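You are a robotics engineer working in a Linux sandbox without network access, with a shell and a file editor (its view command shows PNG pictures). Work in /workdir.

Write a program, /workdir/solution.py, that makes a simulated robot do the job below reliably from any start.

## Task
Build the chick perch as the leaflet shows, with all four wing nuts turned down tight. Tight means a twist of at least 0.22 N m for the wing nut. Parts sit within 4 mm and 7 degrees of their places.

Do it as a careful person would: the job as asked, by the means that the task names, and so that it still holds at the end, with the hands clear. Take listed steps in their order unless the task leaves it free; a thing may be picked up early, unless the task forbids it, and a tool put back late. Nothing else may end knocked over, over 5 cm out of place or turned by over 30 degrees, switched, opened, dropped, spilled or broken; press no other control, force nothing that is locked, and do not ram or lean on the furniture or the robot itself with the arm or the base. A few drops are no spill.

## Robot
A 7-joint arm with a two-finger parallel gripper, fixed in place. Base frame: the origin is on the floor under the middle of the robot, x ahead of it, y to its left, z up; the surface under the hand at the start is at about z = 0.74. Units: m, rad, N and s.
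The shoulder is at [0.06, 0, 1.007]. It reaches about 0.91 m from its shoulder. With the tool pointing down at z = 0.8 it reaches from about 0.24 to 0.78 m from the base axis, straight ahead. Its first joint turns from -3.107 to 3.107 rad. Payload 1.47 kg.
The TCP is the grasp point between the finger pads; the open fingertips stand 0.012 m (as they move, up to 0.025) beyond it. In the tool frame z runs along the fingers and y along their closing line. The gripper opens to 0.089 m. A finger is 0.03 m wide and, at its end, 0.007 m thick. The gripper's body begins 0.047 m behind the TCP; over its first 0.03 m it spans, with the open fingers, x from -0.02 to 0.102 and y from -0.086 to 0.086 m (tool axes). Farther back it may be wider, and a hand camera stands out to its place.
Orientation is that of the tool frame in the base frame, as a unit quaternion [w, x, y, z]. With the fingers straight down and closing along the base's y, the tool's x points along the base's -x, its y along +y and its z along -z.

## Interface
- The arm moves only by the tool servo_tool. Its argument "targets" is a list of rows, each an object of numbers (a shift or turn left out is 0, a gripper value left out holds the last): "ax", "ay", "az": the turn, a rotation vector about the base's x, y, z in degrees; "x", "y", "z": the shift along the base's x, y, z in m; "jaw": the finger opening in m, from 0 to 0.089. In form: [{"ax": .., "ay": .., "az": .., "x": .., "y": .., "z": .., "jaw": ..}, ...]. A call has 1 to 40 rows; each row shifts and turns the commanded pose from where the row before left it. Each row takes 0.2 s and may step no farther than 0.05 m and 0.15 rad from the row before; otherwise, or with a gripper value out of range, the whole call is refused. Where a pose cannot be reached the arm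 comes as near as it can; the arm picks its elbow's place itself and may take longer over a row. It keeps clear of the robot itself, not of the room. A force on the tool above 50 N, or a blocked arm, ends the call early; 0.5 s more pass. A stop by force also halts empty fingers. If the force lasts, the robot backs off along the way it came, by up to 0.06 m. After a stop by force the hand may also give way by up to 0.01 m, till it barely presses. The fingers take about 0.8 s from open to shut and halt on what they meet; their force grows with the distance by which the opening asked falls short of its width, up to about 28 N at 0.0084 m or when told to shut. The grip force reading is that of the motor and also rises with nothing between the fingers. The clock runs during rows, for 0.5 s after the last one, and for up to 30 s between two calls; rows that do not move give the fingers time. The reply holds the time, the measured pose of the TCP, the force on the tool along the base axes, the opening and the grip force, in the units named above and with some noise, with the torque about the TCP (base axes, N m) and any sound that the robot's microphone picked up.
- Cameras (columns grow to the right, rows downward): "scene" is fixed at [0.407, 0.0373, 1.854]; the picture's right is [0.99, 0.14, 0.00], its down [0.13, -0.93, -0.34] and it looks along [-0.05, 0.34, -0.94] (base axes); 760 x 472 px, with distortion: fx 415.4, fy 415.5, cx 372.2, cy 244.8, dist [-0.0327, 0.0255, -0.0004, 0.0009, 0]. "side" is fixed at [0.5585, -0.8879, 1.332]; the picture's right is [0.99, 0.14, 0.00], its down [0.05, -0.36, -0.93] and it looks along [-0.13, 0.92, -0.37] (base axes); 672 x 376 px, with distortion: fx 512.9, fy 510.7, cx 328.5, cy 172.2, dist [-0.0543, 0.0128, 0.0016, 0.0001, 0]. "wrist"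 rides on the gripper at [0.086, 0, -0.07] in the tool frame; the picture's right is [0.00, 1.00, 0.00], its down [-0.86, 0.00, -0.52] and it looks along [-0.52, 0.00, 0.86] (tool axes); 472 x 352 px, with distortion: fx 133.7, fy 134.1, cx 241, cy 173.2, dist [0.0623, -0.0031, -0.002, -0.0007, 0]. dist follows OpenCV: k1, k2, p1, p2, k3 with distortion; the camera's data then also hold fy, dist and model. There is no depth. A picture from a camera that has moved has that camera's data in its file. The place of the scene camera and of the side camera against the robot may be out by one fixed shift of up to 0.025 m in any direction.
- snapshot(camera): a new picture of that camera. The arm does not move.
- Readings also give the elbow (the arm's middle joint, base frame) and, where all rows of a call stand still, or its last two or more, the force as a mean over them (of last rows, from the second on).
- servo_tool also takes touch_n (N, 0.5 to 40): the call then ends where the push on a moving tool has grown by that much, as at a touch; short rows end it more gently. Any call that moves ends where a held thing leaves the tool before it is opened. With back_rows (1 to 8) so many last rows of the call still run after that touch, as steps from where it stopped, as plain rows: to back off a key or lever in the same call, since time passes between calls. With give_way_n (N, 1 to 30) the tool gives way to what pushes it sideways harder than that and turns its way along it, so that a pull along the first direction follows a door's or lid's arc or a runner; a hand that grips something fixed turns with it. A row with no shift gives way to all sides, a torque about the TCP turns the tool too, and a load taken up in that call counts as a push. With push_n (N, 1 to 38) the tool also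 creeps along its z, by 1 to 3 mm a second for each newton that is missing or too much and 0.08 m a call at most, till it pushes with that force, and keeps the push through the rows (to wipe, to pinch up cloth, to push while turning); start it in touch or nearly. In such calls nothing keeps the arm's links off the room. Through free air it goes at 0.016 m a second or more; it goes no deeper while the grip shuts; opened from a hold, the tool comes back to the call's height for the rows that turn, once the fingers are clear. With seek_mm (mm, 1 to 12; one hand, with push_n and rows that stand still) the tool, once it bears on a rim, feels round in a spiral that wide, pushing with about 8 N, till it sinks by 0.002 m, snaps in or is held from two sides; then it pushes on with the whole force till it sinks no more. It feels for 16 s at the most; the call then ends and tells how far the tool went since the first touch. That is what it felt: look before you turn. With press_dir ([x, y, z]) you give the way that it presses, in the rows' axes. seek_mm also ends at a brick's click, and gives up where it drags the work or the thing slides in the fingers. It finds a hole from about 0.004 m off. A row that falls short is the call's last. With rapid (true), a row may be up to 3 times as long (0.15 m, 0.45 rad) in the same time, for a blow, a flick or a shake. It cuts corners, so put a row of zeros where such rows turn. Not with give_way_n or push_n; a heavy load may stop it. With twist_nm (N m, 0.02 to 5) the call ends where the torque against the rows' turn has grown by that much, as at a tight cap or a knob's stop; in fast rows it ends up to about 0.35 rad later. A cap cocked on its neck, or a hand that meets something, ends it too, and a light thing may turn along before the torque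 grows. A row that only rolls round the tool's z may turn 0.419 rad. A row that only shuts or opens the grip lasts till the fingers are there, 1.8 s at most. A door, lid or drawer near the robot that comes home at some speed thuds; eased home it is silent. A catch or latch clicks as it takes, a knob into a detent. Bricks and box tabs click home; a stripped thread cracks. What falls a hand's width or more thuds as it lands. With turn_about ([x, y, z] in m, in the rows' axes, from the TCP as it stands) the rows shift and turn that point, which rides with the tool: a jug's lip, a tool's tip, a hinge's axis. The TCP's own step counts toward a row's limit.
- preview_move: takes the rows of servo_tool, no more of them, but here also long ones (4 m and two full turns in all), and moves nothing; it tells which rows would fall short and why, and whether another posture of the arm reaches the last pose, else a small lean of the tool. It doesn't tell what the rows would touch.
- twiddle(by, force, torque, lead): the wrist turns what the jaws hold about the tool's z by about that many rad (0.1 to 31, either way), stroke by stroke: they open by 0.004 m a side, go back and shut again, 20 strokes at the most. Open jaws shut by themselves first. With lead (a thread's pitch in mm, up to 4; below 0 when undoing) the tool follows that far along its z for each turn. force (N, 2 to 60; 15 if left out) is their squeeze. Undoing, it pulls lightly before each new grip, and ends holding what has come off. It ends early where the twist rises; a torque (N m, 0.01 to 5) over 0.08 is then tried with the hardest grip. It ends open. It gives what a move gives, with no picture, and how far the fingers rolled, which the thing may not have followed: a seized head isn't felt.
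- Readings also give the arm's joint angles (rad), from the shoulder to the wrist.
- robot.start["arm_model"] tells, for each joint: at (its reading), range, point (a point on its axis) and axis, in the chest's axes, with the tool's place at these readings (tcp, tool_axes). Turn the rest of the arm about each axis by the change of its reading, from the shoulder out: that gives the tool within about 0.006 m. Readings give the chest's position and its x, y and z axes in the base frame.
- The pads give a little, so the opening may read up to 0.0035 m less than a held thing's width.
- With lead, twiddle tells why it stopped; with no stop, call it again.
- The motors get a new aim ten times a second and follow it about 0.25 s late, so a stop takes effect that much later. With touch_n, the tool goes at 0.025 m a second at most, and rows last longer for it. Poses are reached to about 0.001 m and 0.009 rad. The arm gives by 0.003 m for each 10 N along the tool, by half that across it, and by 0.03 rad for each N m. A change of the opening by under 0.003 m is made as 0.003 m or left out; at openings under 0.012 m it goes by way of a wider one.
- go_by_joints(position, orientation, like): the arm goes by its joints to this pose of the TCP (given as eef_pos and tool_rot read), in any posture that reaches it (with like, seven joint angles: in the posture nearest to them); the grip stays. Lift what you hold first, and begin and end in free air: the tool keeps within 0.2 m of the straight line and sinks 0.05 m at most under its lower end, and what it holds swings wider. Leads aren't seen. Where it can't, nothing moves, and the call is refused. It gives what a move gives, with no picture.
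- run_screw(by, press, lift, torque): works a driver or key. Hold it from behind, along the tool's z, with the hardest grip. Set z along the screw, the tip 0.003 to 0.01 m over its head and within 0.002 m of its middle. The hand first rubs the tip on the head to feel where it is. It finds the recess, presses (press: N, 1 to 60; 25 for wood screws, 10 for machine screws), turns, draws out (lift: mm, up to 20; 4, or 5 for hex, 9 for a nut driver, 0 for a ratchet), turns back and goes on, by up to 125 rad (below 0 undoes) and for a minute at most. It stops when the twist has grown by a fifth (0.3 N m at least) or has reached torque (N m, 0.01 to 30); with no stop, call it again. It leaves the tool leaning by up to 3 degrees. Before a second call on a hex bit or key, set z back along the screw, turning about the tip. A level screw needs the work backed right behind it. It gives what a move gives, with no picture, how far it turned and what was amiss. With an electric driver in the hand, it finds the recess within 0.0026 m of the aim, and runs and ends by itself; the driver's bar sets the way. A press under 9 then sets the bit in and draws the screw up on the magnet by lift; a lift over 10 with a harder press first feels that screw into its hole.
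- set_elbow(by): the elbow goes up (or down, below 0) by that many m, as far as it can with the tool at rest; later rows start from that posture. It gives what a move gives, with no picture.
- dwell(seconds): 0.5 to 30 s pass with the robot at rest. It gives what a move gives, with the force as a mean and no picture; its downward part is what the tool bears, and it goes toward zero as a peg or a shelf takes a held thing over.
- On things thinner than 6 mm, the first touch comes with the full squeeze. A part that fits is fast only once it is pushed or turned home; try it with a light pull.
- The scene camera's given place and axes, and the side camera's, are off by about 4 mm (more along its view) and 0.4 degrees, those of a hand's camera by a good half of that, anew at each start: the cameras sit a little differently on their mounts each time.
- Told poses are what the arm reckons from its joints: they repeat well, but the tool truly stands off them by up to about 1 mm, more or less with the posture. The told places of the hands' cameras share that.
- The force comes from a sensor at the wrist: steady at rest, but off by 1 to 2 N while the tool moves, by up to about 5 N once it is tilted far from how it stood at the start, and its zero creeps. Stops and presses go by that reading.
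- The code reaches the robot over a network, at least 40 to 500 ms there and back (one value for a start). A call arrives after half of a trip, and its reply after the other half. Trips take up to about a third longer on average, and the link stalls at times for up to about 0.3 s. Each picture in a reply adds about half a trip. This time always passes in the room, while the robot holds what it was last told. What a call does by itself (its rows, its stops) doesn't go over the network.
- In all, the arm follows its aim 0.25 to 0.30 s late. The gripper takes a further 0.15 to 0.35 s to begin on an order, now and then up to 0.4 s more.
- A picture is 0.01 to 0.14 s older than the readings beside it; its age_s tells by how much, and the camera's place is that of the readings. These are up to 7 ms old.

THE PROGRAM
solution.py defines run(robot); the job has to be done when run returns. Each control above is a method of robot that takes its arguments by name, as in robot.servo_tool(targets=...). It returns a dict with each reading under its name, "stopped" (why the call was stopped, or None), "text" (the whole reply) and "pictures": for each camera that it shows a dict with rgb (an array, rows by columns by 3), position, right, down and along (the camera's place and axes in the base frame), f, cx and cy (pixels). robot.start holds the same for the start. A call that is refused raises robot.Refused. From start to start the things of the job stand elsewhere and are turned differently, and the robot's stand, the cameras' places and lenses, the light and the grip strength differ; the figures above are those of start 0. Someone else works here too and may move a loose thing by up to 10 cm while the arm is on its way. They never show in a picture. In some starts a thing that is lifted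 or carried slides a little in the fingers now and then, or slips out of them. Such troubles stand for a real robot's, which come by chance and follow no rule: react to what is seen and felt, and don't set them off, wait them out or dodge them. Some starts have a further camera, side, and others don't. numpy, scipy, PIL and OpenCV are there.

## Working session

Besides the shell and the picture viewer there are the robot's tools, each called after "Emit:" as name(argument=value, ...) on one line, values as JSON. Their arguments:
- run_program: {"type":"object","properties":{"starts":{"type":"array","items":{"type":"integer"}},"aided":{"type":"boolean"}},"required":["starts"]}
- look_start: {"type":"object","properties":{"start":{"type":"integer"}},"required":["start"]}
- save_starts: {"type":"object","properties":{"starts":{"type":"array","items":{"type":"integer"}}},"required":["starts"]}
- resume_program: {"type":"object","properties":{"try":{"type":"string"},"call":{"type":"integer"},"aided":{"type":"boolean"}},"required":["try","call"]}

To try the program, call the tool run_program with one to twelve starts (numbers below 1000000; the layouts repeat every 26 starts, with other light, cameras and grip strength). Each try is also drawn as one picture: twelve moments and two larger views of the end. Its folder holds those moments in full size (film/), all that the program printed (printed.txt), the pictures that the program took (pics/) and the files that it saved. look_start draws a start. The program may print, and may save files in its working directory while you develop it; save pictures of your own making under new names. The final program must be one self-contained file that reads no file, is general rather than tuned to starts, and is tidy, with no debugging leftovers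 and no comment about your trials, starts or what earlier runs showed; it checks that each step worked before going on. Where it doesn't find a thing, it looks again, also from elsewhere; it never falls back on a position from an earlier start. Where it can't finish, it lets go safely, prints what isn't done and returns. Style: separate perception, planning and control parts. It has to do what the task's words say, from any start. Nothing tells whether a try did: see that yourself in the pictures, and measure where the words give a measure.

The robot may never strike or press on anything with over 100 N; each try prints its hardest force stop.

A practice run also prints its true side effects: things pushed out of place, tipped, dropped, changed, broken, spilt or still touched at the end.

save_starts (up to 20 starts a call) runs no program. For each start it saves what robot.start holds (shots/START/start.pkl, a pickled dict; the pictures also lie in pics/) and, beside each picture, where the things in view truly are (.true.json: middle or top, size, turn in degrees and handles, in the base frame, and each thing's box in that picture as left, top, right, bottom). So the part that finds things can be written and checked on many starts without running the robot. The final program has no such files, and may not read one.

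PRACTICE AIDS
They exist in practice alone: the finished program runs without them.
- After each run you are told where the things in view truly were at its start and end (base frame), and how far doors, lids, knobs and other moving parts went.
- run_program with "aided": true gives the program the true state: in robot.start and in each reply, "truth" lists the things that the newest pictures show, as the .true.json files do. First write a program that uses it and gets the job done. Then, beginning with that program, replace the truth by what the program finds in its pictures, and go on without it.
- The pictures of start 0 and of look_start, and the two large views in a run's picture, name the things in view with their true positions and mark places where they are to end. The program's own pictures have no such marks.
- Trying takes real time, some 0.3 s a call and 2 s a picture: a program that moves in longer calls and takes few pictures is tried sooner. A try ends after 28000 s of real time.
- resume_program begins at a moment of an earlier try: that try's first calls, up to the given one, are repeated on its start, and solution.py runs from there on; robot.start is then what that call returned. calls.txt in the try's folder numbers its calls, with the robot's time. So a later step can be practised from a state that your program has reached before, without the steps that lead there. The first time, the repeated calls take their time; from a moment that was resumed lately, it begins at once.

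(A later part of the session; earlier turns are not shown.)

View /workdir/v/a.png

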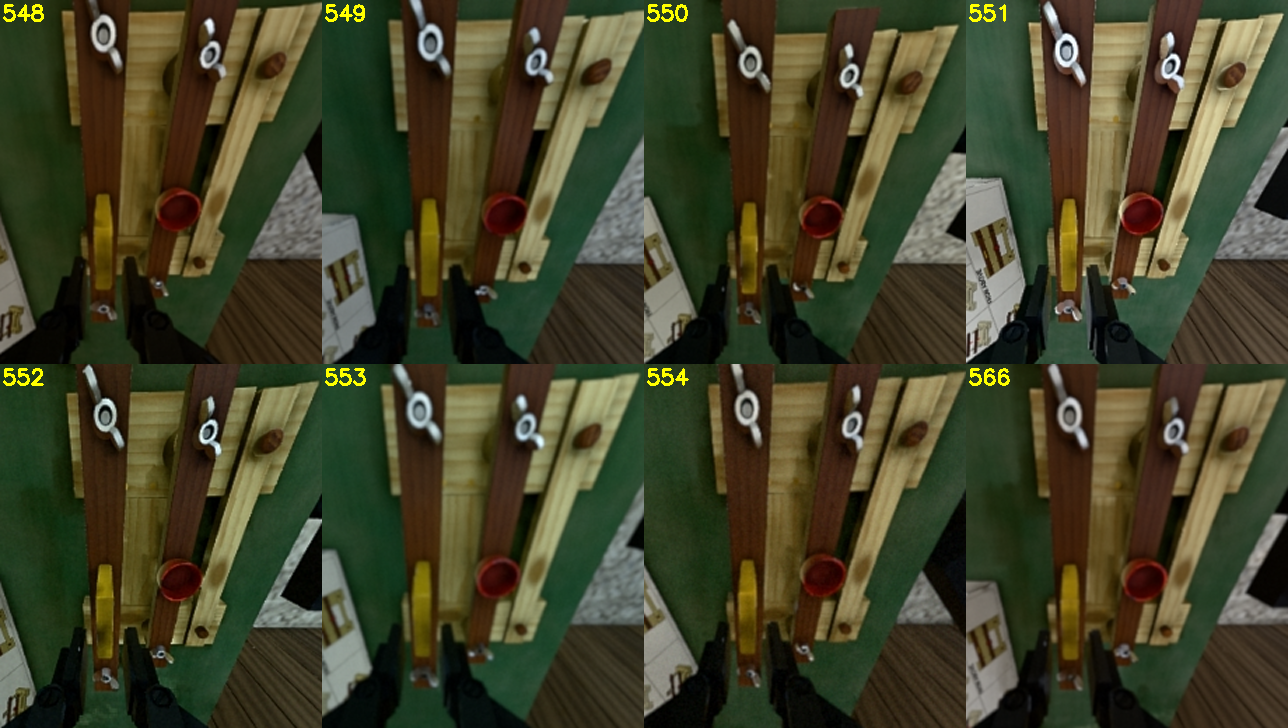

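Emit:
run_program(starts=[555,556,557,558,559,560,561,562,563,564,565,567])

```text
start 555: the program ran to its end; ended at 1382 s after 534 calls; force stops 0; side effects: none; picture: runs/067_start555/film.png
truly, at the start (base frame, m): pale rail middle [0.485, 0.439, 0.749], turned -5.0 degrees; stained rail middle [0.51, 0.503, 0.749], turned 0.0 degrees; stained rail middle [0.488, 0.639, 0.749], turned 5.0 degrees; round spacer middle [0.327, -0.005, 0.762], turned -79.0 degrees; round spacer middle [0.453, -0.29, 0.762], turned -86.0 degrees; round spacer middle [0.491, -0.113, 0.762], turned 120.0 degrees; round spacer middle [0.573, -0.351, 0.762], turned -164.0 degrees; round spacer middle [0.401, -0.155, 0.762], turned -26.0 degrees; round spacer middle [0.471, -0.016, 0.762], turned -146.0 degrees; wooden peg middle [0.583, -0.294, 0.767], turned -141.0 degrees; wooden peg middle [0.679, 0.005, 0.767], turned 65.0 degrees; treat cup middle [0.615, -0.15, 0.784], turned -90.0 degrees; small mirror middle [0.615, -0.225, 0.806], turned 0.0 degrees; wing nut middle [0.375, -0.244, 0.75], turned 142.0 degrees; wing nut middle [0.677, 0.091, 0.75], turned -56.0 degrees; wing nut middle [0.722, -0.218, 0.75], turned 144.0 degrees
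truly, at the end (base frame, m): pale rail middle [0.43, 0.2, 0.779], turned 90.0 degrees; stained rail middle [0.515, 0.2, 0.832], turned 90.0 degrees; stained rail middle [0.6, 0.2, 0.877], turned -90.0 degrees; round spacer middle [0.599, 0.326, 0.8], turned -41.0 degrees; round spacer middle [0.599, 0.326, 0.845], turned -25.0 degrees; round spacer middle [0.6, 0.076, 0.8], turned 150.0 degrees; round spacer middle [0.514, 0.325, 0.8], turned -104.0 degrees; round spacer middle [0.601, 0.075, 0.845], turned 20.0 degrees; round spacer middle [0.515, 0.075, 0.8], turned -115.0 degrees; wooden peg middle [0.429, 0.325, 0.779], turned -38.0 degrees; wooden peg middle [0.43, 0.074, 0.779], turned 78.0 degrees; treat cup middle [0.515, 0.2, 0.846], turned 0.0 degrees; small mirror middle [0.6, 0.2, 0.913], turned -89.0 degrees; wing nut middle [0.515, 0.075, 0.852], turned -47.0 degrees; wing nut middle [0.599, 0.325, 0.897], turned 155.0 degrees; wing nut middle [0.514, 0.325, 0.852], turned -19.0 degrees
While trying to put the second rear left spacer on its bolt, the spacer is no longer where it was.
The chick perch is built.

start 556: the program ran to its end; ended at 1567 s after 624 calls; force stops 0; side effects: none; picture: runs/067_start556/film.png
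truly, at the start (base frame, m): pale rail middle [0.227, 0.554, 0.749], turned 43.0 degrees; stained rail middle [0.131, 0.56, 0.749], turned 47.0 degrees; stained rail middle [0.026, 0.649, 0.749], turned -118.0 degrees; round spacer middle [0.623, 0.122, 0.762], turned 164.0 degrees; round spacer middle [0.438, 0.136, 0.762], turned -100.0 degrees; round spacer middle [0.577, 0.059, 0.762], turned -146.0 degrees; round spacer middle [0.575, -0.077, 0.762], turned -41.0 degrees; round spacer middle [0.646, 0.008, 0.762], turned -128.0 degrees; round spacer middle [0.741, 0.371, 0.762], turned 92.0 degrees; wooden peg middle [0.515, 0.178, 0.767], turned -76.0 degrees; wooden peg middle [0.556, 0.221, 0.767], turned -37.0 degrees; treat cup middle [0.682, 0.187, 0.784], turned -45.0 degrees; small mirror middle [0.735, 0.134, 0.806], turned 45.0 degrees; wing nut middle [0.592, 0.35, 0.75], turned -39.0 degrees; wing nut middle [0.462, 0.061, 0.75], turned -151.0 degrees; wing nut middle [0.798, 0.134, 0.75], turned 96.0 degrees
truly, at the end (base frame, m): pale rail middle [0.306, 0.304, 0.779], turned 135.0 degrees; stained rail middle [0.426, 0.424, 0.877], turned 135.0 degrees; stained rail middle [0.366, 0.365, 0.832], turned -45.0 degrees; round spacer middle [0.515, 0.336, 0.845], turned 164.0 degrees; round spacer middle [0.337, 0.513, 0.8], turned -39.0 degrees; round spacer middle [0.278, 0.452, 0.8], turned -71.0 degrees; round spacer middle [0.454, 0.276, 0.8], turned -11.0 degrees; round spacer middle [0.515, 0.336, 0.8], turned -104.0 degrees; round spacer middle [0.337, 0.513, 0.845], turned 122.0 degrees; wooden peg middle [0.217, 0.392, 0.779], turned -25.0 degrees; wooden peg middle [0.394, 0.216, 0.779], turned -31.0 degrees; treat cup middle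 [0.366, 0.364, 0.846], turned 45.0 degrees; small mirror middle [0.426, 0.424, 0.913], turned -45.0 degrees; wing nut middle [0.337, 0.513, 0.897], turned -4.0 degrees; wing nut middle [0.454, 0.276, 0.852], turned -19.0 degrees; wing nut middle [0.277, 0.452, 0.852], turned 175.0 degrees
While trying to put the rear stained rail on its bolts, the stained rail slipped out of the fingers.
While trying to turn the rear right wing nut down tight, the wing nut slipped out of the fingers.
The chick perch is built.

start 557: the program ran to its end; ended at 1903 s after 709 calls; force stops 0; side effects: none; picture: runs/067_start557/film.png
truly, at the start (base frame, m): pale rail middle [0.114, 0.635, 0.749], turned -133.0 degrees; stained rail middle [0.057, 0.721, 0.749], turned 45.0 degrees; stained rail middle [0.006, 0.764, 0.749], turned 48.0 degrees; round spacer middle [0.226, 0.333, 0.762], turned -77.0 degrees; round spacer middle [0.723, 0.189, 0.762], turned 73.0 degrees; round spacer middle [0.45, 0.131, 0.762], turned 24.0 degrees; round spacer middle [0.476, 0.315, 0.762], turned -164.0 degrees; round spacer middle [0.651, 0.45, 0.762], turned 50.0 degrees; round spacer middle [0.348, 0.26, 0.762], turned 58.0 degrees; wooden peg middle [0.48, 0.395, 0.767], turned 5.0 degrees; wooden peg middle [0.705, 0.39, 0.767], turned -21.0 degrees; treat cup middle [0.612, 0.329, 0.784], turned -45.0 degrees; small mirror middle [0.665, 0.276, 0.806], turned 45.0 degrees; wing nut middle [0.617, 0.395, 0.75], turned 144.0 degrees; wing nut middle [0.377, 0.184, 0.75], turned -64.0 degrees; wing nut middle [0.711, 0.264, 0.75], turned -151.0 degrees
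truly, at the end (base frame, m): pale rail middle [0.233, 0.447, 0.779], turned -45.0 degrees; stained rail middle [0.293, 0.505, 0.832], turned -45.0 degrees; stained rail middle [0.354, 0.566, 0.877], turned -45.0 degrees; round spacer middle [0.381, 0.418, 0.8], turned 29.0 degrees; round spacer middle [0.441, 0.478, 0.8], turned 89.0 degrees; round spacer middle [0.265, 0.654, 0.8], turned 102.0 degrees; round spacer middle [0.205, 0.595, 0.8], turned -119.0 degrees; round spacer middle [0.266, 0.654, 0.845], turned 93.0 degrees; round spacer middle [0.442, 0.478, 0.845], turned 43.0 degrees; wooden peg middle [0.321, 0.358, 0.779], turned 32.0 degrees; wooden peg middle [0.145, 0.535, 0.779], turned 27.0 degrees; treat cup middle [0.293, 0.505, 0.846], turned 45.0 degrees; small mirror middle [0.353, 0.566, 0.913], turned -45.0 degrees; wing nut middle [0.205, 0.595, 0.852], turned 19.0 degrees; wing nut middle [0.381, 0.417, 0.852], turned 177.0 degrees; wing nut middle [0.265, 0.655, 0.897], turned -160.0 degrees
While trying to put the first rear right spacer on its bolt, the spacer is no longer where it was.
While trying to put the front right spacer on its bolt, the spacer slipped out of the fingers.
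While trying to turn the front right wing nut down tight, the wing nut slipped out of the fingers.
While trying to turn the rear left wing nut down tight, the fingers did not close well on the wing nut.
The chick perch is built.

start 558: the program ran to its end; ended at 1410 s after 553 calls; force stops 0; side effects: none; picture: runs/067_start558/film.png
truly, at the start (base frame, m): pale rail middle [0.183, 0.601, 0.749], turned 44.0 degrees; stained rail middle [0.139, 0.645, 0.749], turned 47.0 degrees; stained rail middle [0.064, 0.713, 0.749], turned -137.0 degrees; round spacer middle [0.523, 0.259, 0.762], turned -145.0 degrees; round spacer middle [0.482, 0.16, 0.762], turned -117.0 degrees; round spacer middle [0.433, 0.204, 0.762], turned 66.0 degrees; round spacer middle [0.596, 0.149, 0.762], turned 120.0 degrees; round spacer middle [0.813, 0.19, 0.762], turned 14.0 degrees; round spacer middle [0.331, 0.226, 0.762], turned 104.0 degrees; wooden peg middle [0.611, 0.235, 0.767], turned -48.0 degrees; wooden peg middle [0.55, 0.489, 0.767], turned -104.0 degrees; treat cup middle [0.682, 0.258, 0.784], turned -45.0 degrees; small mirror middle [0.735, 0.205, 0.806], turned 45.0 degrees; wing nut middle [0.576, 0.302, 0.75], turned 97.0 degrees; wing nut middle [0.603, 0.026, 0.75], turned -62.0 degrees; wing nut middle [0.686, 0.499, 0.75], turned -117.0 degrees
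truly, at the end (base frame, m): pale rail middle [0.304, 0.375, 0.779], turned 135.0 degrees; stained rail middle [0.363, 0.435, 0.832], turned 135.0 degrees; stained rail middle [0.424, 0.494, 0.877], turned 135.0 degrees; round spacer middle [0.336, 0.584, 0.8], turned -109.0 degrees; round spacer middle [0.276, 0.524, 0.8], turned -59.0 degrees; round spacer middle [0.513, 0.406, 0.845], turned 111.0 degrees; round spacer middle [0.513, 0.407, 0.8], turned 148.0 degrees; round spacer middle [0.337, 0.583, 0.845], turned -1.0 degrees; round spacer middle [0.453, 0.346, 0.8], turned 74.0 degrees; wooden peg middle [0.216, 0.463, 0.779], turned -4.0 degrees; wooden peg middle [0.392, 0.286, 0.779], turned -106.0 degrees; treat cup middle [0.363, 0.435, 0.846], turned 45.0 degrees; small mirror middle [0.424, 0.494, 0.913], turned -45.0 degrees; wing nut middle [0.512, 0.406, 0.897], turned -16.0 degrees; wing nut middle [0.452, 0.346, 0.852], turned 168.0 degrees; wing nut middle [0.276, 0.523, 0.852], turned 12.0 degrees
The chick perch is built.

start 559: the program ran to its end; ended at 3126 s after 1196 calls; force stops 0; side effects: none; picture: runs/067_start559/film.png
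truly, at the start (base frame, m): pale rail middle [0.547, 0.284, 0.749], turned -5.0 degrees; stained rail middle [0.51, 0.353, 0.749], turned 0.0 degrees; stained rail middle [0.506, 0.522, 0.749], turned -153.0 degrees; round spacer middle [0.425, -0.368, 0.762], turned 148.0 degrees; round spacer middle [0.321, -0.341, 0.762], turned 154.0 degrees; round spacer middle [0.813, -0.207, 0.762], turned -75.0 degrees; round spacer middle [0.435, -0.295, 0.762], turned -112.0 degrees; round spacer middle [0.336, 0.133, 0.762], turned -98.0 degrees; round spacer middle [0.471, -0.166, 0.762], turned -141.0 degrees; wooden peg middle [0.647, -0.188, 0.77], turned -117.0 degrees; wooden peg middle [0.694, 0.088, 0.767], turned 71.0 degrees; treat cup middle [0.615, -0.3, 0.784], turned -90.0 degrees; small mirror middle [0.615, -0.375, 0.806], turned 0.0 degrees; wing nut middle [0.34, -0.131, 0.75], turned 171.0 degrees; wing nut middle [0.524, -0.186, 0.75], turned -95.0 degrees; wing nut middle [0.696, -0.13, 0.75], turned -67.0 degrees
truly, at the end (base frame, m): pale rail middle [0.43, 0.051, 0.779], turned 90.0 degrees; stained rail middle [0.51, 0.353, 0.749], turned 0.0 degrees; stained rail middle [0.506, 0.522, 0.749], turned -153.0 degrees; round spacer middle [0.599, -0.075, 0.8], turned 179.0 degrees; round spacer middle [0.516, 0.176, 0.8], turned 167.0 degrees; round spacer middle [0.601, -0.074, 0.845], turned -75.0 degrees; round spacer middle [0.516, -0.074, 0.8], turned -98.0 degrees; round spacer middle [0.584, 0.11, 0.796], turned 170.0 degrees; round spacer middle [0.6, 0.175, 0.8], turned -116.0 degrees; wooden peg middle [0.43, -0.075, 0.779], turned -113.0 degrees; wooden peg middle [0.43, 0.175, 0.779], turned 94.0 degrees; treat cup middle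 [0.615, -0.3, 0.784], turned -90.0 degrees; small mirror middle [0.615, -0.375, 0.806], turned 0.0 degrees; wing nut middle [0.34, -0.131, 0.75], turned 171.0 degrees; wing nut middle [0.524, -0.186, 0.75], turned -95.0 degrees; wing nut middle [0.696, -0.13, 0.75], turned -67.0 degrees
While trying to put the first rear left spacer on its bolt, the spacer slipped out of the fingers.
While trying to put the first rear left spacer on its bolt, the spacer is not to be seen.
While trying to put the first rear left spacer on its bolt, the spacer is not to be seen.
While trying to put the second rear left spacer on its bolt, the spacer is not to be seen.
While trying to put the second rear left spacer on its bolt, the spacer is not to be seen.
While trying to put the second rear left spacer on its bolt, the spacer is not to be seen.
While trying to put the second rear left spacer on its bolt, the spacer is not to be seen.
While trying to put the second rear left spacer on its bolt, the spacer is not to be seen.
While trying to put the second rear left spacer on its bolt, the spacer is not to be seen.
While trying to put the second rear left spacer on its bolt, the spacer is not to be seen.
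While trying to put the second rear left spacer on its bolt, the spacer is not to be seen.
Stopped. Not done: put the second rear left spacer on its bolt; put the front stained rail on its bolts; put the rear stained rail on its bolts; turn the front right wing nut down tight; turn the front left wing nut down tight; turn the rear right wing nut down tight; turn the rear left wing nut down tight; put the cup in the front rail; put the mirror in the rear rail.

start 560: the program ran to its end; ended at 1432 s after 571 calls; force stops 0; side effects: none; picture: runs/067_start560/film.png
truly, at the start (base frame, m): pale rail middle [0.142, 0.602, 0.749], turned 49.0 degrees; stained rail middle [0.071, 0.651, 0.749], turned 45.0 degrees; stained rail middle [-0.009, 0.703, 0.749], turned -122.0 degrees; round spacer middle [0.683, 0.464, 0.762], turned 153.0 degrees; round spacer middle [0.573, 0.585, 0.762], turned 26.0 degrees; round spacer middle [0.538, 0.113, 0.762], turned -157.0 degrees; round spacer middle [0.176, 0.307, 0.762], turned 101.0 degrees; round spacer middle [0.347, 0.19, 0.762], turned -164.0 degrees; round spacer middle [0.745, 0.335, 0.762], turned 151.0 degrees; wooden peg middle [0.583, 0.183, 0.767], turned 137.0 degrees; wooden peg middle [0.488, 0.313, 0.767], turned -176.0 degrees; treat cup middle [0.612, 0.258, 0.784], turned -45.0 degrees; small mirror middle [0.665, 0.205, 0.806], turned 45.0 degrees; wing nut middle [0.381, 0.1, 0.75], turned -92.0 degrees; wing nut middle [0.397, 0.575, 0.75], turned 116.0 degrees; wing nut middle [0.461, 0.179, 0.75], turned 99.0 degrees
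truly, at the end (base frame, m): pale rail middle [0.233, 0.375, 0.779], turned 135.0 degrees; stained rail middle [0.293, 0.436, 0.832], turned 135.0 degrees; stained rail middle [0.353, 0.495, 0.877], turned 135.0 degrees; round spacer middle [0.266, 0.584, 0.845], turned -162.0 degrees; round spacer middle [0.205, 0.524, 0.8], turned 57.0 degrees; round spacer middle [0.442, 0.407, 0.8], turned -121.0 degrees; round spacer middle [0.266, 0.583, 0.8], turned 76.0 degrees; round spacer middle [0.382, 0.347, 0.8], turned -120.0 degrees; round spacer middle [0.442, 0.407, 0.845], turned 166.0 degrees; wooden peg middle [0.322, 0.286, 0.779], turned 160.0 degrees; wooden peg middle [0.145, 0.464, 0.779], turned -150.0 degrees; treat cup middle [0.293, 0.435, 0.846], turned 45.0 degrees; small mirror middle [0.353, 0.494, 0.913], turned -45.0 degrees; wing nut middle [0.382, 0.346, 0.852], turned -9.0 degrees; wing nut middle [0.265, 0.583, 0.897], turned 13.0 degrees; wing nut middle [0.205, 0.523, 0.852], turned -164.0 degrees
The chick perch is built.

start 561: the program ran to its end; ended at 1603 s after 647 calls; force stops 0; side effects: none; picture: runs/067_start561/film.png
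truly, at the start (base frame, m): pale rail middle [0.166, 0.577, 0.749], turned 43.0 degrees; stained rail middle [0.096, 0.601, 0.749], turned 45.0 degrees; stained rail middle [0.069, 0.671, 0.749], turned 49.0 degrees; round spacer middle [0.292, 0.163, 0.762], turned 180.0 degrees; round spacer middle [0.506, 0.084, 0.762], turned -89.0 degrees; round spacer middle [0.649, 0.072, 0.762], turned -38.0 degrees; round spacer middle [0.563, 0.448, 0.762], turned 154.0 degrees; round spacer middle [0.729, 0.297, 0.762], turned 170.0 degrees; round spacer middle [0.559, 0.034, 0.762], turned 178.0 degrees; wooden peg middle [0.479, 0.177, 0.767], turned -59.0 degrees; wooden peg middle [0.58, 0.51, 0.767], turned 39.0 degrees; treat cup middle [0.647, 0.223, 0.784], turned -45.0 degrees; small mirror middle [0.7, 0.17, 0.806], turned 45.0 degrees; wing nut middle [0.516, -0.02, 0.75], turned 46.0 degrees; wing nut middle [0.534, 0.265, 0.75], turned 107.0 degrees; wing nut middle [0.42, 0.117, 0.75], turned 103.0 degrees
truly, at the end (base frame, m): pale rail middle [0.272, 0.341, 0.779], turned 136.0 degrees; stained rail middle [0.392, 0.462, 0.877], turned 136.0 degrees; stained rail middle [0.332, 0.402, 0.832], turned 136.0 degrees; round spacer middle [0.243, 0.489, 0.8], turned -135.0 degrees; round spacer middle [0.421, 0.313, 0.8], turned -89.0 degrees; round spacer middle [0.481, 0.375, 0.845], turned 8.0 degrees; round spacer middle [0.48, 0.375, 0.8], turned 136.0 degrees; round spacer middle [0.302, 0.55, 0.845], turned -165.0 degrees; round spacer middle [0.301, 0.549, 0.8], turned -123.0 degrees; wooden peg middle [0.361, 0.253, 0.779], turned -41.0 degrees; wooden peg middle [0.183, 0.428, 0.779], turned 67.0 degrees; treat cup middle [0.332, 0.401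, 0.846], turned 45.0 degrees; small mirror middle [0.392, 0.462, 0.913], turned -45.0 degrees; wing nut middle [0.242, 0.489, 0.852], turned -169.0 degrees; wing nut middle [0.302, 0.549, 0.897], turned -165.0 degrees; wing nut middle [0.48, 0.374, 0.897], turned 174.0 degrees
While trying to turn the rear left wing nut down tight, the wing nut slipped out of the fingers.
While trying to turn the rear left wing nut down tight, the wing nut slipped out of the fingers.
The chick perch is built.

start 562: the program did not end by itself; ended at 175 s after 91 calls; force stops 0; side effects: none; picture: runs/067_start562/film.png
truly, at the start (base frame, m): pale rail middle [0.457, 0.314, 0.749], turned -4.0 degrees; stained rail middle [0.455, 0.406, 0.749], turned -8.0 degrees; stained rail middle [0.476, 0.607, 0.749], turned -164.0 degrees; round spacer middle [0.46, -0.244, 0.762], turned 83.0 degrees; round spacer middle [0.46, -0.124, 0.762], turned 177.0 degrees; round spacer middle [0.303, -0.262, 0.762], turned -131.0 degrees; round spacer middle [0.328, -0.186, 0.762], turned 164.0 degrees; round spacer middle [0.3, -0.03, 0.762], turned 18.0 degrees; round spacer middle [0.352, -0.119, 0.762], turned -103.0 degrees; wooden peg middle [0.76, -0.168, 0.767], turned -150.0 degrees; wooden peg middle [0.558, -0.355, 0.77], turned 20.0 degrees; treat cup middle [0.565, -0.25, 0.784], turned -90.0 degrees; small mirror middle [0.565, -0.325, 0.806], turned 0.0 degrees; wing nut middle [0.723, -0.234, 0.75], turned 158.0 degrees; wing nut middle [0.677, 0.039, 0.75], turned 4.0 degrees; wing nut middle [0.398, -0.276, 0.75], turned -159.0 degrees
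truly, at the end (base frame, m): pale rail middle [0.457, 0.314, 0.749], turned -4.0 degrees; stained rail middle [0.455, 0.406, 0.749], turned -8.0 degrees; stained rail middle [0.476, 0.607, 0.749], turned -164.0 degrees; round spacer middle [0.46, -0.244, 0.762], turned 83.0 degrees; round spacer middle [0.46, -0.124, 0.762], turned 177.0 degrees; round spacer middle [0.303, -0.262, 0.762], turned -131.0 degrees; round spacer middle [0.328, -0.186, 0.762], turned 164.0 degrees; round spacer middle [0.3, -0.03, 0.762], turned 18.0 degrees; round spacer middle [0.352, -0.119, 0.762], turned -103.0 degrees; wooden peg middle [0.76, -0.168, 0.767], turned -150.0 degrees; wooden peg middle [0.558, -0.355, 0.77], turned 20.0 degrees; treat cup middle [0.565, -0.25, 0.784], turned -90.0 degrees; small mirror middle [0.565, -0.325, 0.806], turned 0.0 degrees; wing nut middle [0.723, -0.234, 0.75], turned 158.0 degrees; wing nut middle [0.677, 0.039, 0.75], turned 4.0 degrees; wing nut middle [0.398, -0.276, 0.75], turned -159.0 degrees

start 563: the program ran to its end; ended at 1760 s after 660 calls; force stops 0; side effects: none; picture: runs/067_start563/film.png
truly, at the start (base frame, m): pale rail middle [0.064, 0.662, 0.749], turned 38.0 degrees; stained rail middle [0.005, 0.716, 0.749], turned 45.0 degrees; stained rail middle [-0.039, 0.754, 0.749], turned 45.0 degrees; round spacer middle [0.317, 0.295, 0.762], turned -45.0 degrees; round spacer middle [0.38, 0.154, 0.762], turned -175.0 degrees; round spacer middle [0.39, 0.311, 0.762], turned -100.0 degrees; round spacer middle [0.428, 0.238, 0.762], turned 29.0 degrees; round spacer middle [0.066, 0.421, 0.762], turned 36.0 degrees; round spacer middle [0.701, 0.382, 0.762], turned -113.0 degrees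; wooden peg middle [0.673, 0.291, 0.767], turned 53.0 degrees; wooden peg middle [0.444, 0.555, 0.767], turned -147.0 degrees; treat cup middle [0.541, 0.329, 0.784], turned -45.0 degrees; small mirror middle [0.594, 0.276, 0.806], turned 45.0 degrees; wing nut middle [0.531, 0.558, 0.75], turned -5.0 degrees; wing nut middle [0.54, 0.162, 0.75], turned -142.0 degrees; wing nut middle [0.465, 0.297, 0.75], turned -75.0 degrees
truly, at the end (base frame, m): pale rail middle [0.161, 0.445, 0.779], turned 135.0 degrees; stained rail middle [0.222, 0.506, 0.832], turned -45.0 degrees; stained rail middle [0.282, 0.565, 0.877], turned -45.0 degrees; round spacer middle [0.31, 0.417, 0.8], turned -22.0 degrees; round spacer middle [0.371, 0.477, 0.845], turned -144.0 degrees; round spacer middle [0.194, 0.654, 0.8], turned -67.0 degrees; round spacer middle [0.134, 0.594, 0.8], turned 88.0 degrees; round spacer middle [0.371, 0.477, 0.8], turned 9.0 degrees; round spacer middle [0.193, 0.654, 0.845], turned -83.0 degrees; wooden peg middle [0.25, 0.357, 0.779], turned 90.0 degrees; wooden peg middle [0.074, 0.533, 0.779], turned -119.0 degrees; treat cup middle [0.222, 0.505, 0.846], turned 45.0 degrees; small mirror middle [0.282, 0.565, 0.913], turned -45.0 degrees; wing nut middle [0.37, 0.476, 0.897], turned -180.0 degrees; wing nut middle [0.31, 0.416, 0.852], turned -4.0 degrees; wing nut middle [0.194, 0.653, 0.897], turned -158.0 degrees
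While trying to put the second rear left spacer on its bolt, the spacer slipped out of the fingers.
While trying to turn the rear left wing nut down tight, the wing nut slipped out of the fingers.
While trying to turn the rear left wing nut down tight, the wing nut slipped out of the fingers.
The chick perch is built.

start 564: the program did not end by itself; ended at 167 s after 92 calls; force stops 0; side effects: none; picture: runs/067_start564/film.png
truly, at the start (base frame, m): pale rail middle [0.123, 0.607, 0.749], turned 36.0 degrees; stained rail middle [-0.036, 0.757, 0.749], turned 56.0 degrees; stained rail middle [0.031, 0.647, 0.749], turned 45.0 degrees; round spacer middle [0.394, 0.199, 0.762], turned 82.0 degrees; round spacer middle [0.267, 0.236, 0.762], turned -134.0 degrees; round spacer middle [0.641, 0.046, 0.762], turned -129.0 degrees; round spacer middle [0.512, 0.216, 0.762], turned -46.0 degrees; round spacer middle [0.475, 0.318, 0.762], turned 179.0 degrees; round spacer middle [0.555, 0.47, 0.762], turned 147.0 degrees; wooden peg middle [0.477, 0.505, 0.767], turned 120.0 degrees; wooden peg middle [0.57, 0.108, 0.767], turned 46.0 degrees; treat cup middle [0.612, 0.258, 0.784], turned -45.0 degrees; small mirror middle [0.665, 0.205, 0.806], turned 45.0 degrees; wing nut middle [0.46, 0.083, 0.75], turned -38.0 degrees; wing nut middle [0.541, 0.176, 0.75], turned -157.0 degrees; wing nut middle [0.617, 0.403, 0.75], turned 79.0 degrees
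truly, at the end (base frame, m): pale rail middle [0.123, 0.607, 0.749], turned 36.0 degrees; stained rail middle [-0.036, 0.757, 0.749], turned 56.0 degrees; stained rail middle [0.031, 0.647, 0.749], turned 45.0 degrees; round spacer middle [0.394, 0.199, 0.762], turned 82.0 degrees; round spacer middle [0.267, 0.236, 0.762], turned -134.0 degrees; round spacer middle [0.641, 0.046, 0.762], turned -129.0 degrees; round spacer middle [0.512, 0.216, 0.762], turned -46.0 degrees; round spacer middle [0.475, 0.318, 0.762], turned 179.0 degrees; round spacer middle [0.555, 0.47, 0.762], turned 147.0 degrees; wooden peg middle [0.477, 0.505, 0.767], turned 120.0 degrees; wooden peg middle [0.57, 0.108, 0.767], turned 46.0 degrees; treat cup middle [0.612, 0.258, 0.784], turned -45.0 degrees; small mirror middle [0.665, 0.205, 0.806], turned 45.0 degrees; wing nut middle [0.46, 0.083, 0.75], turned -38.0 degrees; wing nut middle [0.541, 0.176, 0.75], turned -157.0 degrees; wing nut middle [0.617, 0.403, 0.75], turned 79.0 degrees

start 565: the simulator could not run this start; take another

start 567: the simulator could not run this start; take another
```

```bash
cd /workdir/runs; free -m; df -h /workdir /tmp | cat; du -sh /workdir/runs; for s in 562 564 565 567; do echo == $s; ls -la --time-style=full-iso 067_start$s 2>&1| cut -c24-; cat 067_start$s/printed.txt; tail -5 067_start$s/calls.txt; ls -l --time-style=full-iso 067_start$s/pics | sed -n '2p;$p' | cut -c24-; done; for s in 555 556 557 558 559 560 561 563; do stat -c '%y %n' 067_start$s/calls.txt; done; dmesg 2>/dev/null | tail -5
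```

```text
               total        used        free      shared  buff/cache   available
Mem:            3984         430        3291          13         546        3554
Swap:              0           0           0
Filesystem      Size  Used Avail Use% Mounted on
/dev/vda        252G   22G   60G  27% /
/dev/vda        252G   22G   60G  27% /
19G	/workdir/runs
== 562

ent    4096 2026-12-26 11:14:10.068054908 +0000 .
ent   12288 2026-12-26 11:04:05.744029419 +0000 ..
ent    1867 1970-01-01 00:00:00.000000000 +0000 calls.txt
ent    4096 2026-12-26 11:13:22.016052882 +0000 film
ent 1623955 1970-01-01 00:00:00.000000000 +0000 film.png
ent    4096 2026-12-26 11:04:42.929863719 +0000 pics
ent       0 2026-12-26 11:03:48.808028705 +0000 printed.txt
ent  120776 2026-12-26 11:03:48.507225443 +0000 solution.py
87 169.9 s snapshot
88 172.3 s servo_tool
89 172.5 s snapshot
90 174.9 s servo_tool
91 175.2 s snapshot
t    277 1970-01-01 00:00:00.000000000 +0000 000_scene.json
t 270111 1970-01-01 00:00:00.000000000 +0000 113_wrist.png
== 564

ent    4096 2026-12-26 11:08:57.952041744 +0000 .
ent   12288 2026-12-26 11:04:05.744029419 +0000 ..
ent    1889 1970-01-01 00:00:00.000000000 +0000 calls.txt
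ent    4096 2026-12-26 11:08:57.064041706 +0000 film
ent 1781478 1970-01-01 00:00:00.000000000 +0000 film.png
ent    4096 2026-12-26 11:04:41.301872404 +0000 pics
ent       0 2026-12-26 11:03:48.896028708 +0000 printed.txt
ent  120776 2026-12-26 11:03:48.599368568 +0000 solution.py
88 162.2 s snapshot
89 164.5 s servo_tool
90 164.7 s snapshot
91 167.0 s servo_tool
92 167.2 s snapshot
t    272 1970-01-01 00:00:00.000000000 +0000 000_scene.json
t 244125 1970-01-01 00:00:00.000000000 +0000 114_wrist.png
== 565

ent   4096 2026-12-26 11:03:57.620029076 +0000 .
ent  12288 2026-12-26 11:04:05.744029419 +0000 ..
ent   4096 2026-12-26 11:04:50.688031315 +0000 .link
ent   4096 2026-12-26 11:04:50.677682670 +0000 pics
ent      0 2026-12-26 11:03:57.460029070 +0000 printed.txt
ent 120776 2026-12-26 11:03:57.128189989 +0000 solution.py
t    276 1970-01-01 00:00:00.000000000 +0000 000_scene.json
t 193683 1970-01-01 00:00:00.000000000 +0000 108_wrist.png
== 567

ent   4096 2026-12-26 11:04:04.776029378 +0000 .
ent  12288 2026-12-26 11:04:05.744029419 +0000 ..
ent   4096 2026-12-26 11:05:01.664031778 +0000 .link
ent   4096 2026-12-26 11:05:01.641940583 +0000 pics
ent      0 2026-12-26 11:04:04.724029376 +0000 printed.txt
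ent 120776 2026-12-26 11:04:04.350261274 +0000 solution.py
t    277 1970-01-01 00:00:00.000000000 +0000 000_scene.json
t 234382 1970-01-01 00:00:00.000000000 +0000 108_wrist.png
1970-01-01 00:00:00.000000000 +0000 067_start555/calls.txt
1970-01-01 00:00:00.000000000 +0000 067_start556/calls.txt
1970-01-01 00:00:00.000000000 +0000 067_start557/calls.txt
1970-01-01 00:00:00.000000000 +0000 067_start558/calls.txt
1970-01-01 00:00:00.000000000 +0000 067_start559/calls.txt
1970-01-01 00:00:00.000000000 +0000 067_start560/calls.txt
1970-01-01 00:00:00.000000000 +0000 067_start561/calls.txt
1970-01-01 00:00:00.000000000 +0000 067_start563/calls.txttail: cannot open '067_start565/calls.txt' for reading: No such file or directory
tail: cannot open '067_start567/calls.txt' for reading: No such file or directory
```

View /workdir/runs/067_start559/film.png

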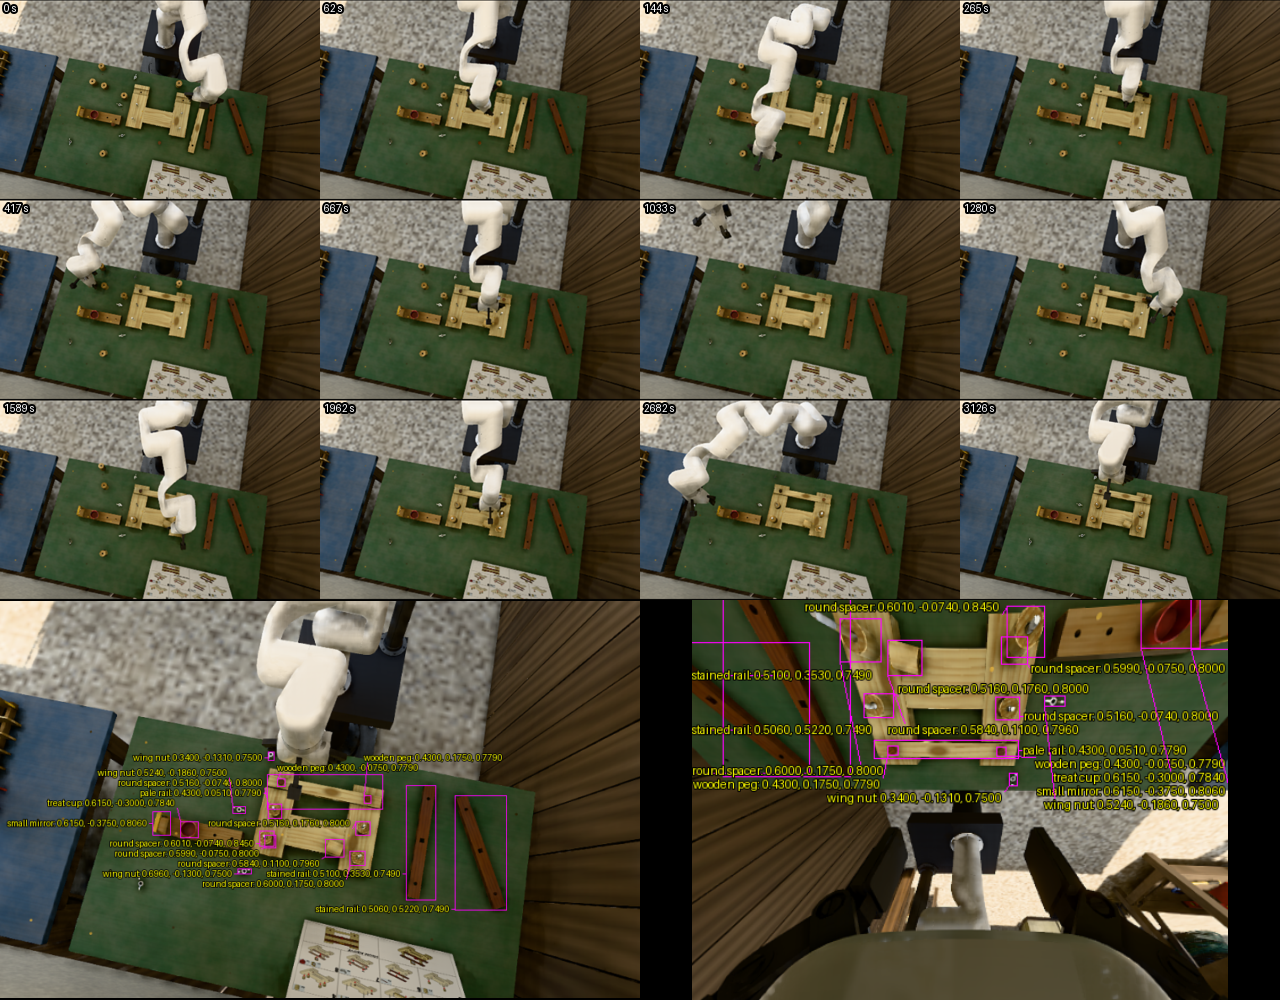

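```bash
cd /workdir/dev; cat src/d_scene.py; cat vw.py | head -40
```

```text
LEAST_SCORE = {BASE: 0.55, LEAFLET: 0.3, PALE_RAIL: 0.6, STAINED_RAIL: 0.4, SPACER: 0.45, PEG: 0.35, NUT: 0.06,
               CUP: 0.4, MIRROR: 0.3, HOLDER: 0.12}
CLOSE_SCORE = 0.3                       # the least for a part that stands upright and is seen from close by
KIT = {PALE_RAIL: 1, STAINED_RAIL: 2, MIRROR: 1, CUP: 1, SPACER: 6, PEG: 2, NUT: 4}


def cell_for(shape):
    """A map's cell that suits the size of a shape's features."""
    return {BASE: 0.005, LEAFLET: 0.007, NUT: 0.0015}.get(shape, 0.003 if shape in (*RAILS, HOLDER) else 0.002)


def feet_of(shape):
    """The heights at which a loose part may stand: on the table and, for some, in the holder."""
    return (TABLE, TABLE + SOCKET_Z) if shape in SOCKETS else (TABLE,)


def is_upright(shape, pose):
    return max(lean_of(pose) * shape.height, abs(shape.skin[:, :2] @ pose[2, :2]).max()) < 0.002


def plainest(shape, pose):
    """Of the poses in which a thing looks the same, the one that is simplest to plan with."""
    pose = pose @ shift(*shape.middle)
    (x, y, z), away = place_of(pose), away_at(place_of(pose))
    if shape in (SPACER, *RAILS) and pose[:3, 2] @ (UP - 0.2 * away) < 0:
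        pose = pose @ turn(x=np.pi)
    if is_upright(shape, pose):
        pose = standing(x, y, yaw_of(pose), z)
    elif shape.period == 0:
        level = np.cross(UP, pose[:3, 2] - 0.001 * away)
        pose = standing(x, y, np.arctan2(level[1], level[0]), z) @ turn(x=lean_of(pose))
    return pose @ shift(*-shape.middle)


def refitted(shape, pose, views, things, spread, **options):
    """A fit, after which a rail that lies flat is put right along itself."""
    pose, score = fit(shape, pose, views, things, spread, **options)
    return Sighting(slid(pose, views).pose if shape in RAILS and lean_of(pose) < 0.5 else pose, score)


def refined(shape, pose, views, things):
    """A sighting of a thing at rest, fitted to the views from a first guess."""
    twist = min(0.15, 0.004 / shape.radius)
    if is_upright(shape, pose):
        return refitted(shape, pose, views, things, (0.004, 0.004, 0.0005, 0, 0, twist * (shape.period > 0)))
    return refitted(shape, pose, views, things, (0.003, 0.003, 0.0007, 0.03, 0.03, twist),
                    pivot=shift(*apply(pose, shape.middle)))


def refined_in_hand(shape, pose, view, things, slide=0.003, swing=0.06):
    """The pose of a held thing, which may have slid so far down the pads and, if it is a peg, swung so far in them."""
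    pads = view.tool @ shift(z=fingertip(view.gap) - 0.008)
    pads[:3, 2] = way_out(view.tool)
    pads[:3, 0] = np.cross(pads[:3, 1], pads[:3, 2])
    spread = {**dict.fromkeys(RAILS, (0.001, 0.0004, slide, 0.005, 0.03, 0.005)),
              PEG: (0.0005, 0.0002, slide, 0.04, swing, 0),
              MIRROR: (0.0005, 0.0002, slide, 0, 0.015, 0)}.get(shape, (0.0005, 0.0002, slide, 0, 0, 0))
    return refitted(shape, pose, [view], things, spread, reaches=(5, 3, 2, 1.5), pivot=pads).pose


class Scene:
    """What is known of the table and the things on it."""

    def __init__(self):
        self.things = [Thing(ROBOT_FOOT, standing(*SHOULDER[:2]))]
        self.table = None
        self.base = None

    @classmethod
    def from_overview(cls, views):
        """The table, the base and the leaflet, as far as views from high above show them."""
        scene = cls()
        scene.trace_table(views)
        for shape in (BASE, LEAFLET):
            for pose, _ in scene.sightings(shape, views, scene.middle, 0.7, scene.things):
                scene.add(shape, pose)
        scene.base = next((thing for thing in scene.things if thing.shape is BASE), None)
        if scene.base:
            scene.fit_base(scene.base.pose, views)
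        return scene

    @property
    def complete(self):
        return {BASE, LEAFLET} <= {thing.shape for thing in self.things}

    @property
    def built(self):
        return [thing for thing in self.things if thing.shape in KIT and not thing.loose]

    def add(self, shape, pose, loose=False):
        self.things.append(Thing(shape, pose, loose))
        return self.things[-1]

    def without(self, *left_out):
        return [thing for thing in self.things if thing not in left_out]

    def known(self, *left_out):
        return [thing for thing in self.without(*left_out) if not thing.lost]

    def loose(self, shape):
        return [thing for thing in self.things if thing.loose and thing.shape is shape]

    def within_table(self, points):
        """How far points lie inside the table's outline."""
        frame, half = self.table
        return (half - abs(apply(inv(frame), points)[..., :2])).min(-1)

    @property
    def middle(self):
        return place_of(self.table[0])

    def trace_table(self, views):
        """The table is the least rectangle round the largest stretch of cloth, taken across what lies on it."""
        steps = np.arange(-1.1, 1.1, 0.008)
        cloth = ndimage.binary_opening(from_above(views, "cloth", TABLE, steps, steps)[0] > 0.5, iterations=2)
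        labels, _ = ndimage.label(ndimage.binary_dilation(cloth, iterations=8))
        rows, columns = np.nonzero(cloth & (labels == np.argmax(np.bincount(labels.ravel(), cloth.ravel()))))
        points = np.stack([steps[columns], steps[rows]], 1)
        boxes = {yaw: np.percentile(points @ turn(z=yaw)[:2, :2], [0.4, 99.6], axis=0) for yaw in np.arange(90) * DEG}
        yaw = min(boxes, key=lambda yaw: np.ptp(boxes[yaw], axis=0).prod())
        self.table = turn(z=yaw) @ standing(*boxes[yaw].mean(0)), np.ptp(boxes[yaw], axis=0) / 2

    def move_base(self, pose):
        """Puts the base, with all that is built onto it, at a new pose."""
        motion = pose @ inv(self.base.pose)
        for thing in [self.base, *self.built]:
            thing.pose = motion @ thing.pose

    def fit_base(self, guess, views):
        pose, score = fit(BASE, guess, views, [], (0.01, 0.01, 0, 0, 0, 0.05), (5, 4, 3, 2))
        if score > LEAST_MATCH:
            self.move_base(pose)

    def find_base(self, views):
        """Finds the base anew after it has been moved."""
        self.fit_base(spot(BASE, views, self.base.place, 0.15, cell=cell_for(BASE))[0].pose, views)

    def sightings(self, shape, views, middle, span, apart_from, foot=TABLE, most=1):
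        """Poses of an upright shape that none of the given things accounts for, the likeliest first."""
        found, taken = [], list(apart_from)
        rough = (LEAFLET, ROBOT_FOOT) if shape is NUT else (LEAFLET, ROBOT_FOOT, HOLDER)
        covers = [thing for thing in taken if thing.shape not in rough]
        for pose, score in spot(shape, views, middle, span, covers, foot, cell_for(shape), most=60):
            core = apply(pose, [0, 0, 0.8 * shape.height])
            on_table = self.within_table(apply(pose, shape.core)).min() > -0.03
            outdone = sum(sighting.score > score for sighting in found) >= most
            if score > LEAST_SCORE[shape] and on_table and not outdone and distances(core[None], taken)[0] > 0.002:
                pose, match = refined(shape, pose, views, apart_from) if shape in KIT else (pose, 1)
                if match > LEAST_MATCH:
                    found.append(Sighting(pose, score * match))
                    taken.append(Thing(shape, pose))
        return sorted(found, key=lambda sighting: -sighting.score)[:most]

    def find_holder(self, views):
        """Finds the holder, which shows by the cup and the mirror in it and keeps both square; False if it does not."""
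        guess, score = spot(HOLDER, views, self.middle, 0.7, self.things, cell=cell_for(HOLDER))[0]
        cup = place_of(refined(CUP, guess @ SOCKETS[CUP], views, self.things).pose)
        pose, match = best_of(fit(HOLDER, pose, views, self.things, (0.002, 0.002, 0, 0, 0, 0.03))
                              for pose in spun(standing(*cup[:2], yaw_of(guess)), range(-16, 17, 4)))
        if score < LEAST_SCORE[HOLDER] or match < LEAST_MATCH:
            return False
        for shape, socket in SOCKETS.items():
            x, y, z = place_of(refined(shape, pose @ socket, views, self.things).pose)
            self.add(shape, standing(x, y, yaw_of(pose), z), loose=True)
        self.add(HOLDER, pose)
        return True

    def take_stock(self, views):
        """Finds the parts of the kit that stand on the table; those that do not show count as lost."""
        for shape, count in KIT.items():
            if shape not in SOCKETS:
                for pose, _ in self.sightings(shape, views, self.middle, 0.7, self.things, most=count):
                    self.add(shape, pose, loose=True)
        for shape, count in KIT.items():
            for _ in range(count - len(self.loose(shape))):
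                self.add(shape, standing(*self.middle[:2], z=TABLE - shape.height), loose=True).lose()

    def touches(self, thing):
        return distances(apply(thing.pose, thing.shape.skin), self.known(thing)).min() < 0.004

    def check(self, thing, view):
        """Brings a loose thing's pose up to date from a close view; if it is not there, it is lost."""
        shape, others = thing.shape, self.known(thing)
        if is_upright(shape, thing.pose):
            for pose, score in self.sightings(shape, [view], thing.place, 0.02, others, thing.place[2]):
                if score > CLOSE_SCORE:
                    twist = yaw_of(pose) - yaw_of(thing.pose)
                    twist = (twist + shape.period / 2) % shape.period - shape.period / 2 if shape.period else 0.0
                    thing.pose = shift(*place_of(pose) - thing.place) @ thing.pose @ turn(z=twist)
                    return
        if thing.astray:
            thing.pose = refined(shape, thing.pose, [view], others).pose
        if not (thing.astray and shows(thing, view, others)):
            thing.lose()

    def gone_from(self, view):
        """The loose things near the camera at whose places a view shows nothing but the cloth."""
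        gone = []
        for thing in self.known():
            if thing.loose and norm((thing.place - place_of(view.camera))[:2]) < 0.16:
                bare, seen = bare_share(thing, view, self.known(thing))
                if seen > 0.5 and bare > (0.92 if thing.shape in SHINY else 0.7):
                    gone.append(thing)
        return gone

    def search(self, thing, views, point, span=0.22):
        """The best sighting of a lost thing near a point, however it may lie."""
        shape, others = thing.shape, self.known(thing)
        clues = [Clues(view, others, self.within_table) for view in views]
        under_rails = [other for other in others if other.loose or other.shape is not STAINED_RAIL]
        found = [search(shape, clues, things, point, span) for things in (others, under_rails)]
        for foot in feet_of(shape):
            for pose, _ in self.sightings(shape, views, point, span, others, foot):
                score = likeness(shape, pose[None, :3, :3], apply(pose, shape.middle)[None], clues)[0]
                found.append(Sighting(pose, 1.2 * score))
        pose, score = best_of(found)
        if shape in RAILS:
            pose = aligned(shape, pose, views, others)
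        return Sighting(plainest(shape, refined(shape, plainest(shape, pose), views, others).pose), score)

    def built_at(self, shape, x, y):
        """The part of a kind that is built in at a place on the base, or None."""
        place = apply(self.base.pose, [x, y, 0])
        near = (thing for thing in self.built if norm((thing.place - place)[:2]) < 0.02)
        return next((thing for thing in near if thing.shape is shape), None)

    def over_seat(self, thing, seat, height, views, doubt=0.0):
        """The best sighting of a part at its seat or, if it scores more by doubt, up to some height over it."""
        twists = range(0, 180, 15) if thing.shape is NUT else (0,)
        spread = (0.0015, 0.0015, 0.002, 0, 0, 0.05)
        sightings = (fit(thing.shape, shift(z=rise) @ pose, views, self.known(thing), spread)
                     for rise, pose in product(np.arange(0, height + 0.003, 0.005), spun(seat, twists)))
        return max(sightings, key=lambda found: found.score - doubt * (found.pose[2, 3] > seat[2, 3] + 0.0025))
from vis import *
import glob,sys
SH={s.name:s for s in (BASE,PALE_RAIL,STAINED_RAIL,SPACER,PEG,NUT,CUP,MIRROR,HOLDER,LEAFLET,ROBOT_FOOT)}
def recs(run):
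    f=open(glob.glob(f'/workdir/runs/{run}*/views.pkl')[0],'rb'); out=[]
    while True:
        try: out.append(pickle.load(f))
        except EOFError: return out
def view(r,mount=None):
    p=dict(r['pic']); p['rgb']=cv2.imdecode(p['rgb'],1)
    return View(p,r['tool'],r['gap'],r['mount'] if mount is None else mount)
def edges(shape,pose,v,others=()):
    m=match_edges(shape,pose,v,list(others),2); return None if m is None else m[0]
def full(r,s=2,mark=True):
    v=view(r); im=cv2.resize(np.clip(v.image[:275]*1.25,0,255).astype(np.uint8),None,fx=s,fy=s,interpolation=cv2.INTER_CUBIC)
    if mark:
        th=[(SH[n],p) for n,p,l in r['things'] if n not in('robot','leaflet')]
        for sh,p in th:
            e=edges(sh,p,v,[t for t in th if t[1] is not p])
            if e is not None:
                for u in v.project(e): cv2.circle(im,tuple(((u+.5)*s-.5).round().astype(int)),0,(255,0,255),-1)
    return im
if __name__=='__main__':
    R=recs(sys.argv[1]); n=list(map(int,sys.argv[2:]))
    save('a',grid([full(R[i],2 if len(n)<=2 else 1.5 if len(n)<=6 else 1) for i in n],1 if len(n)==1 else 2 if len(n)<=6 else 3))
```

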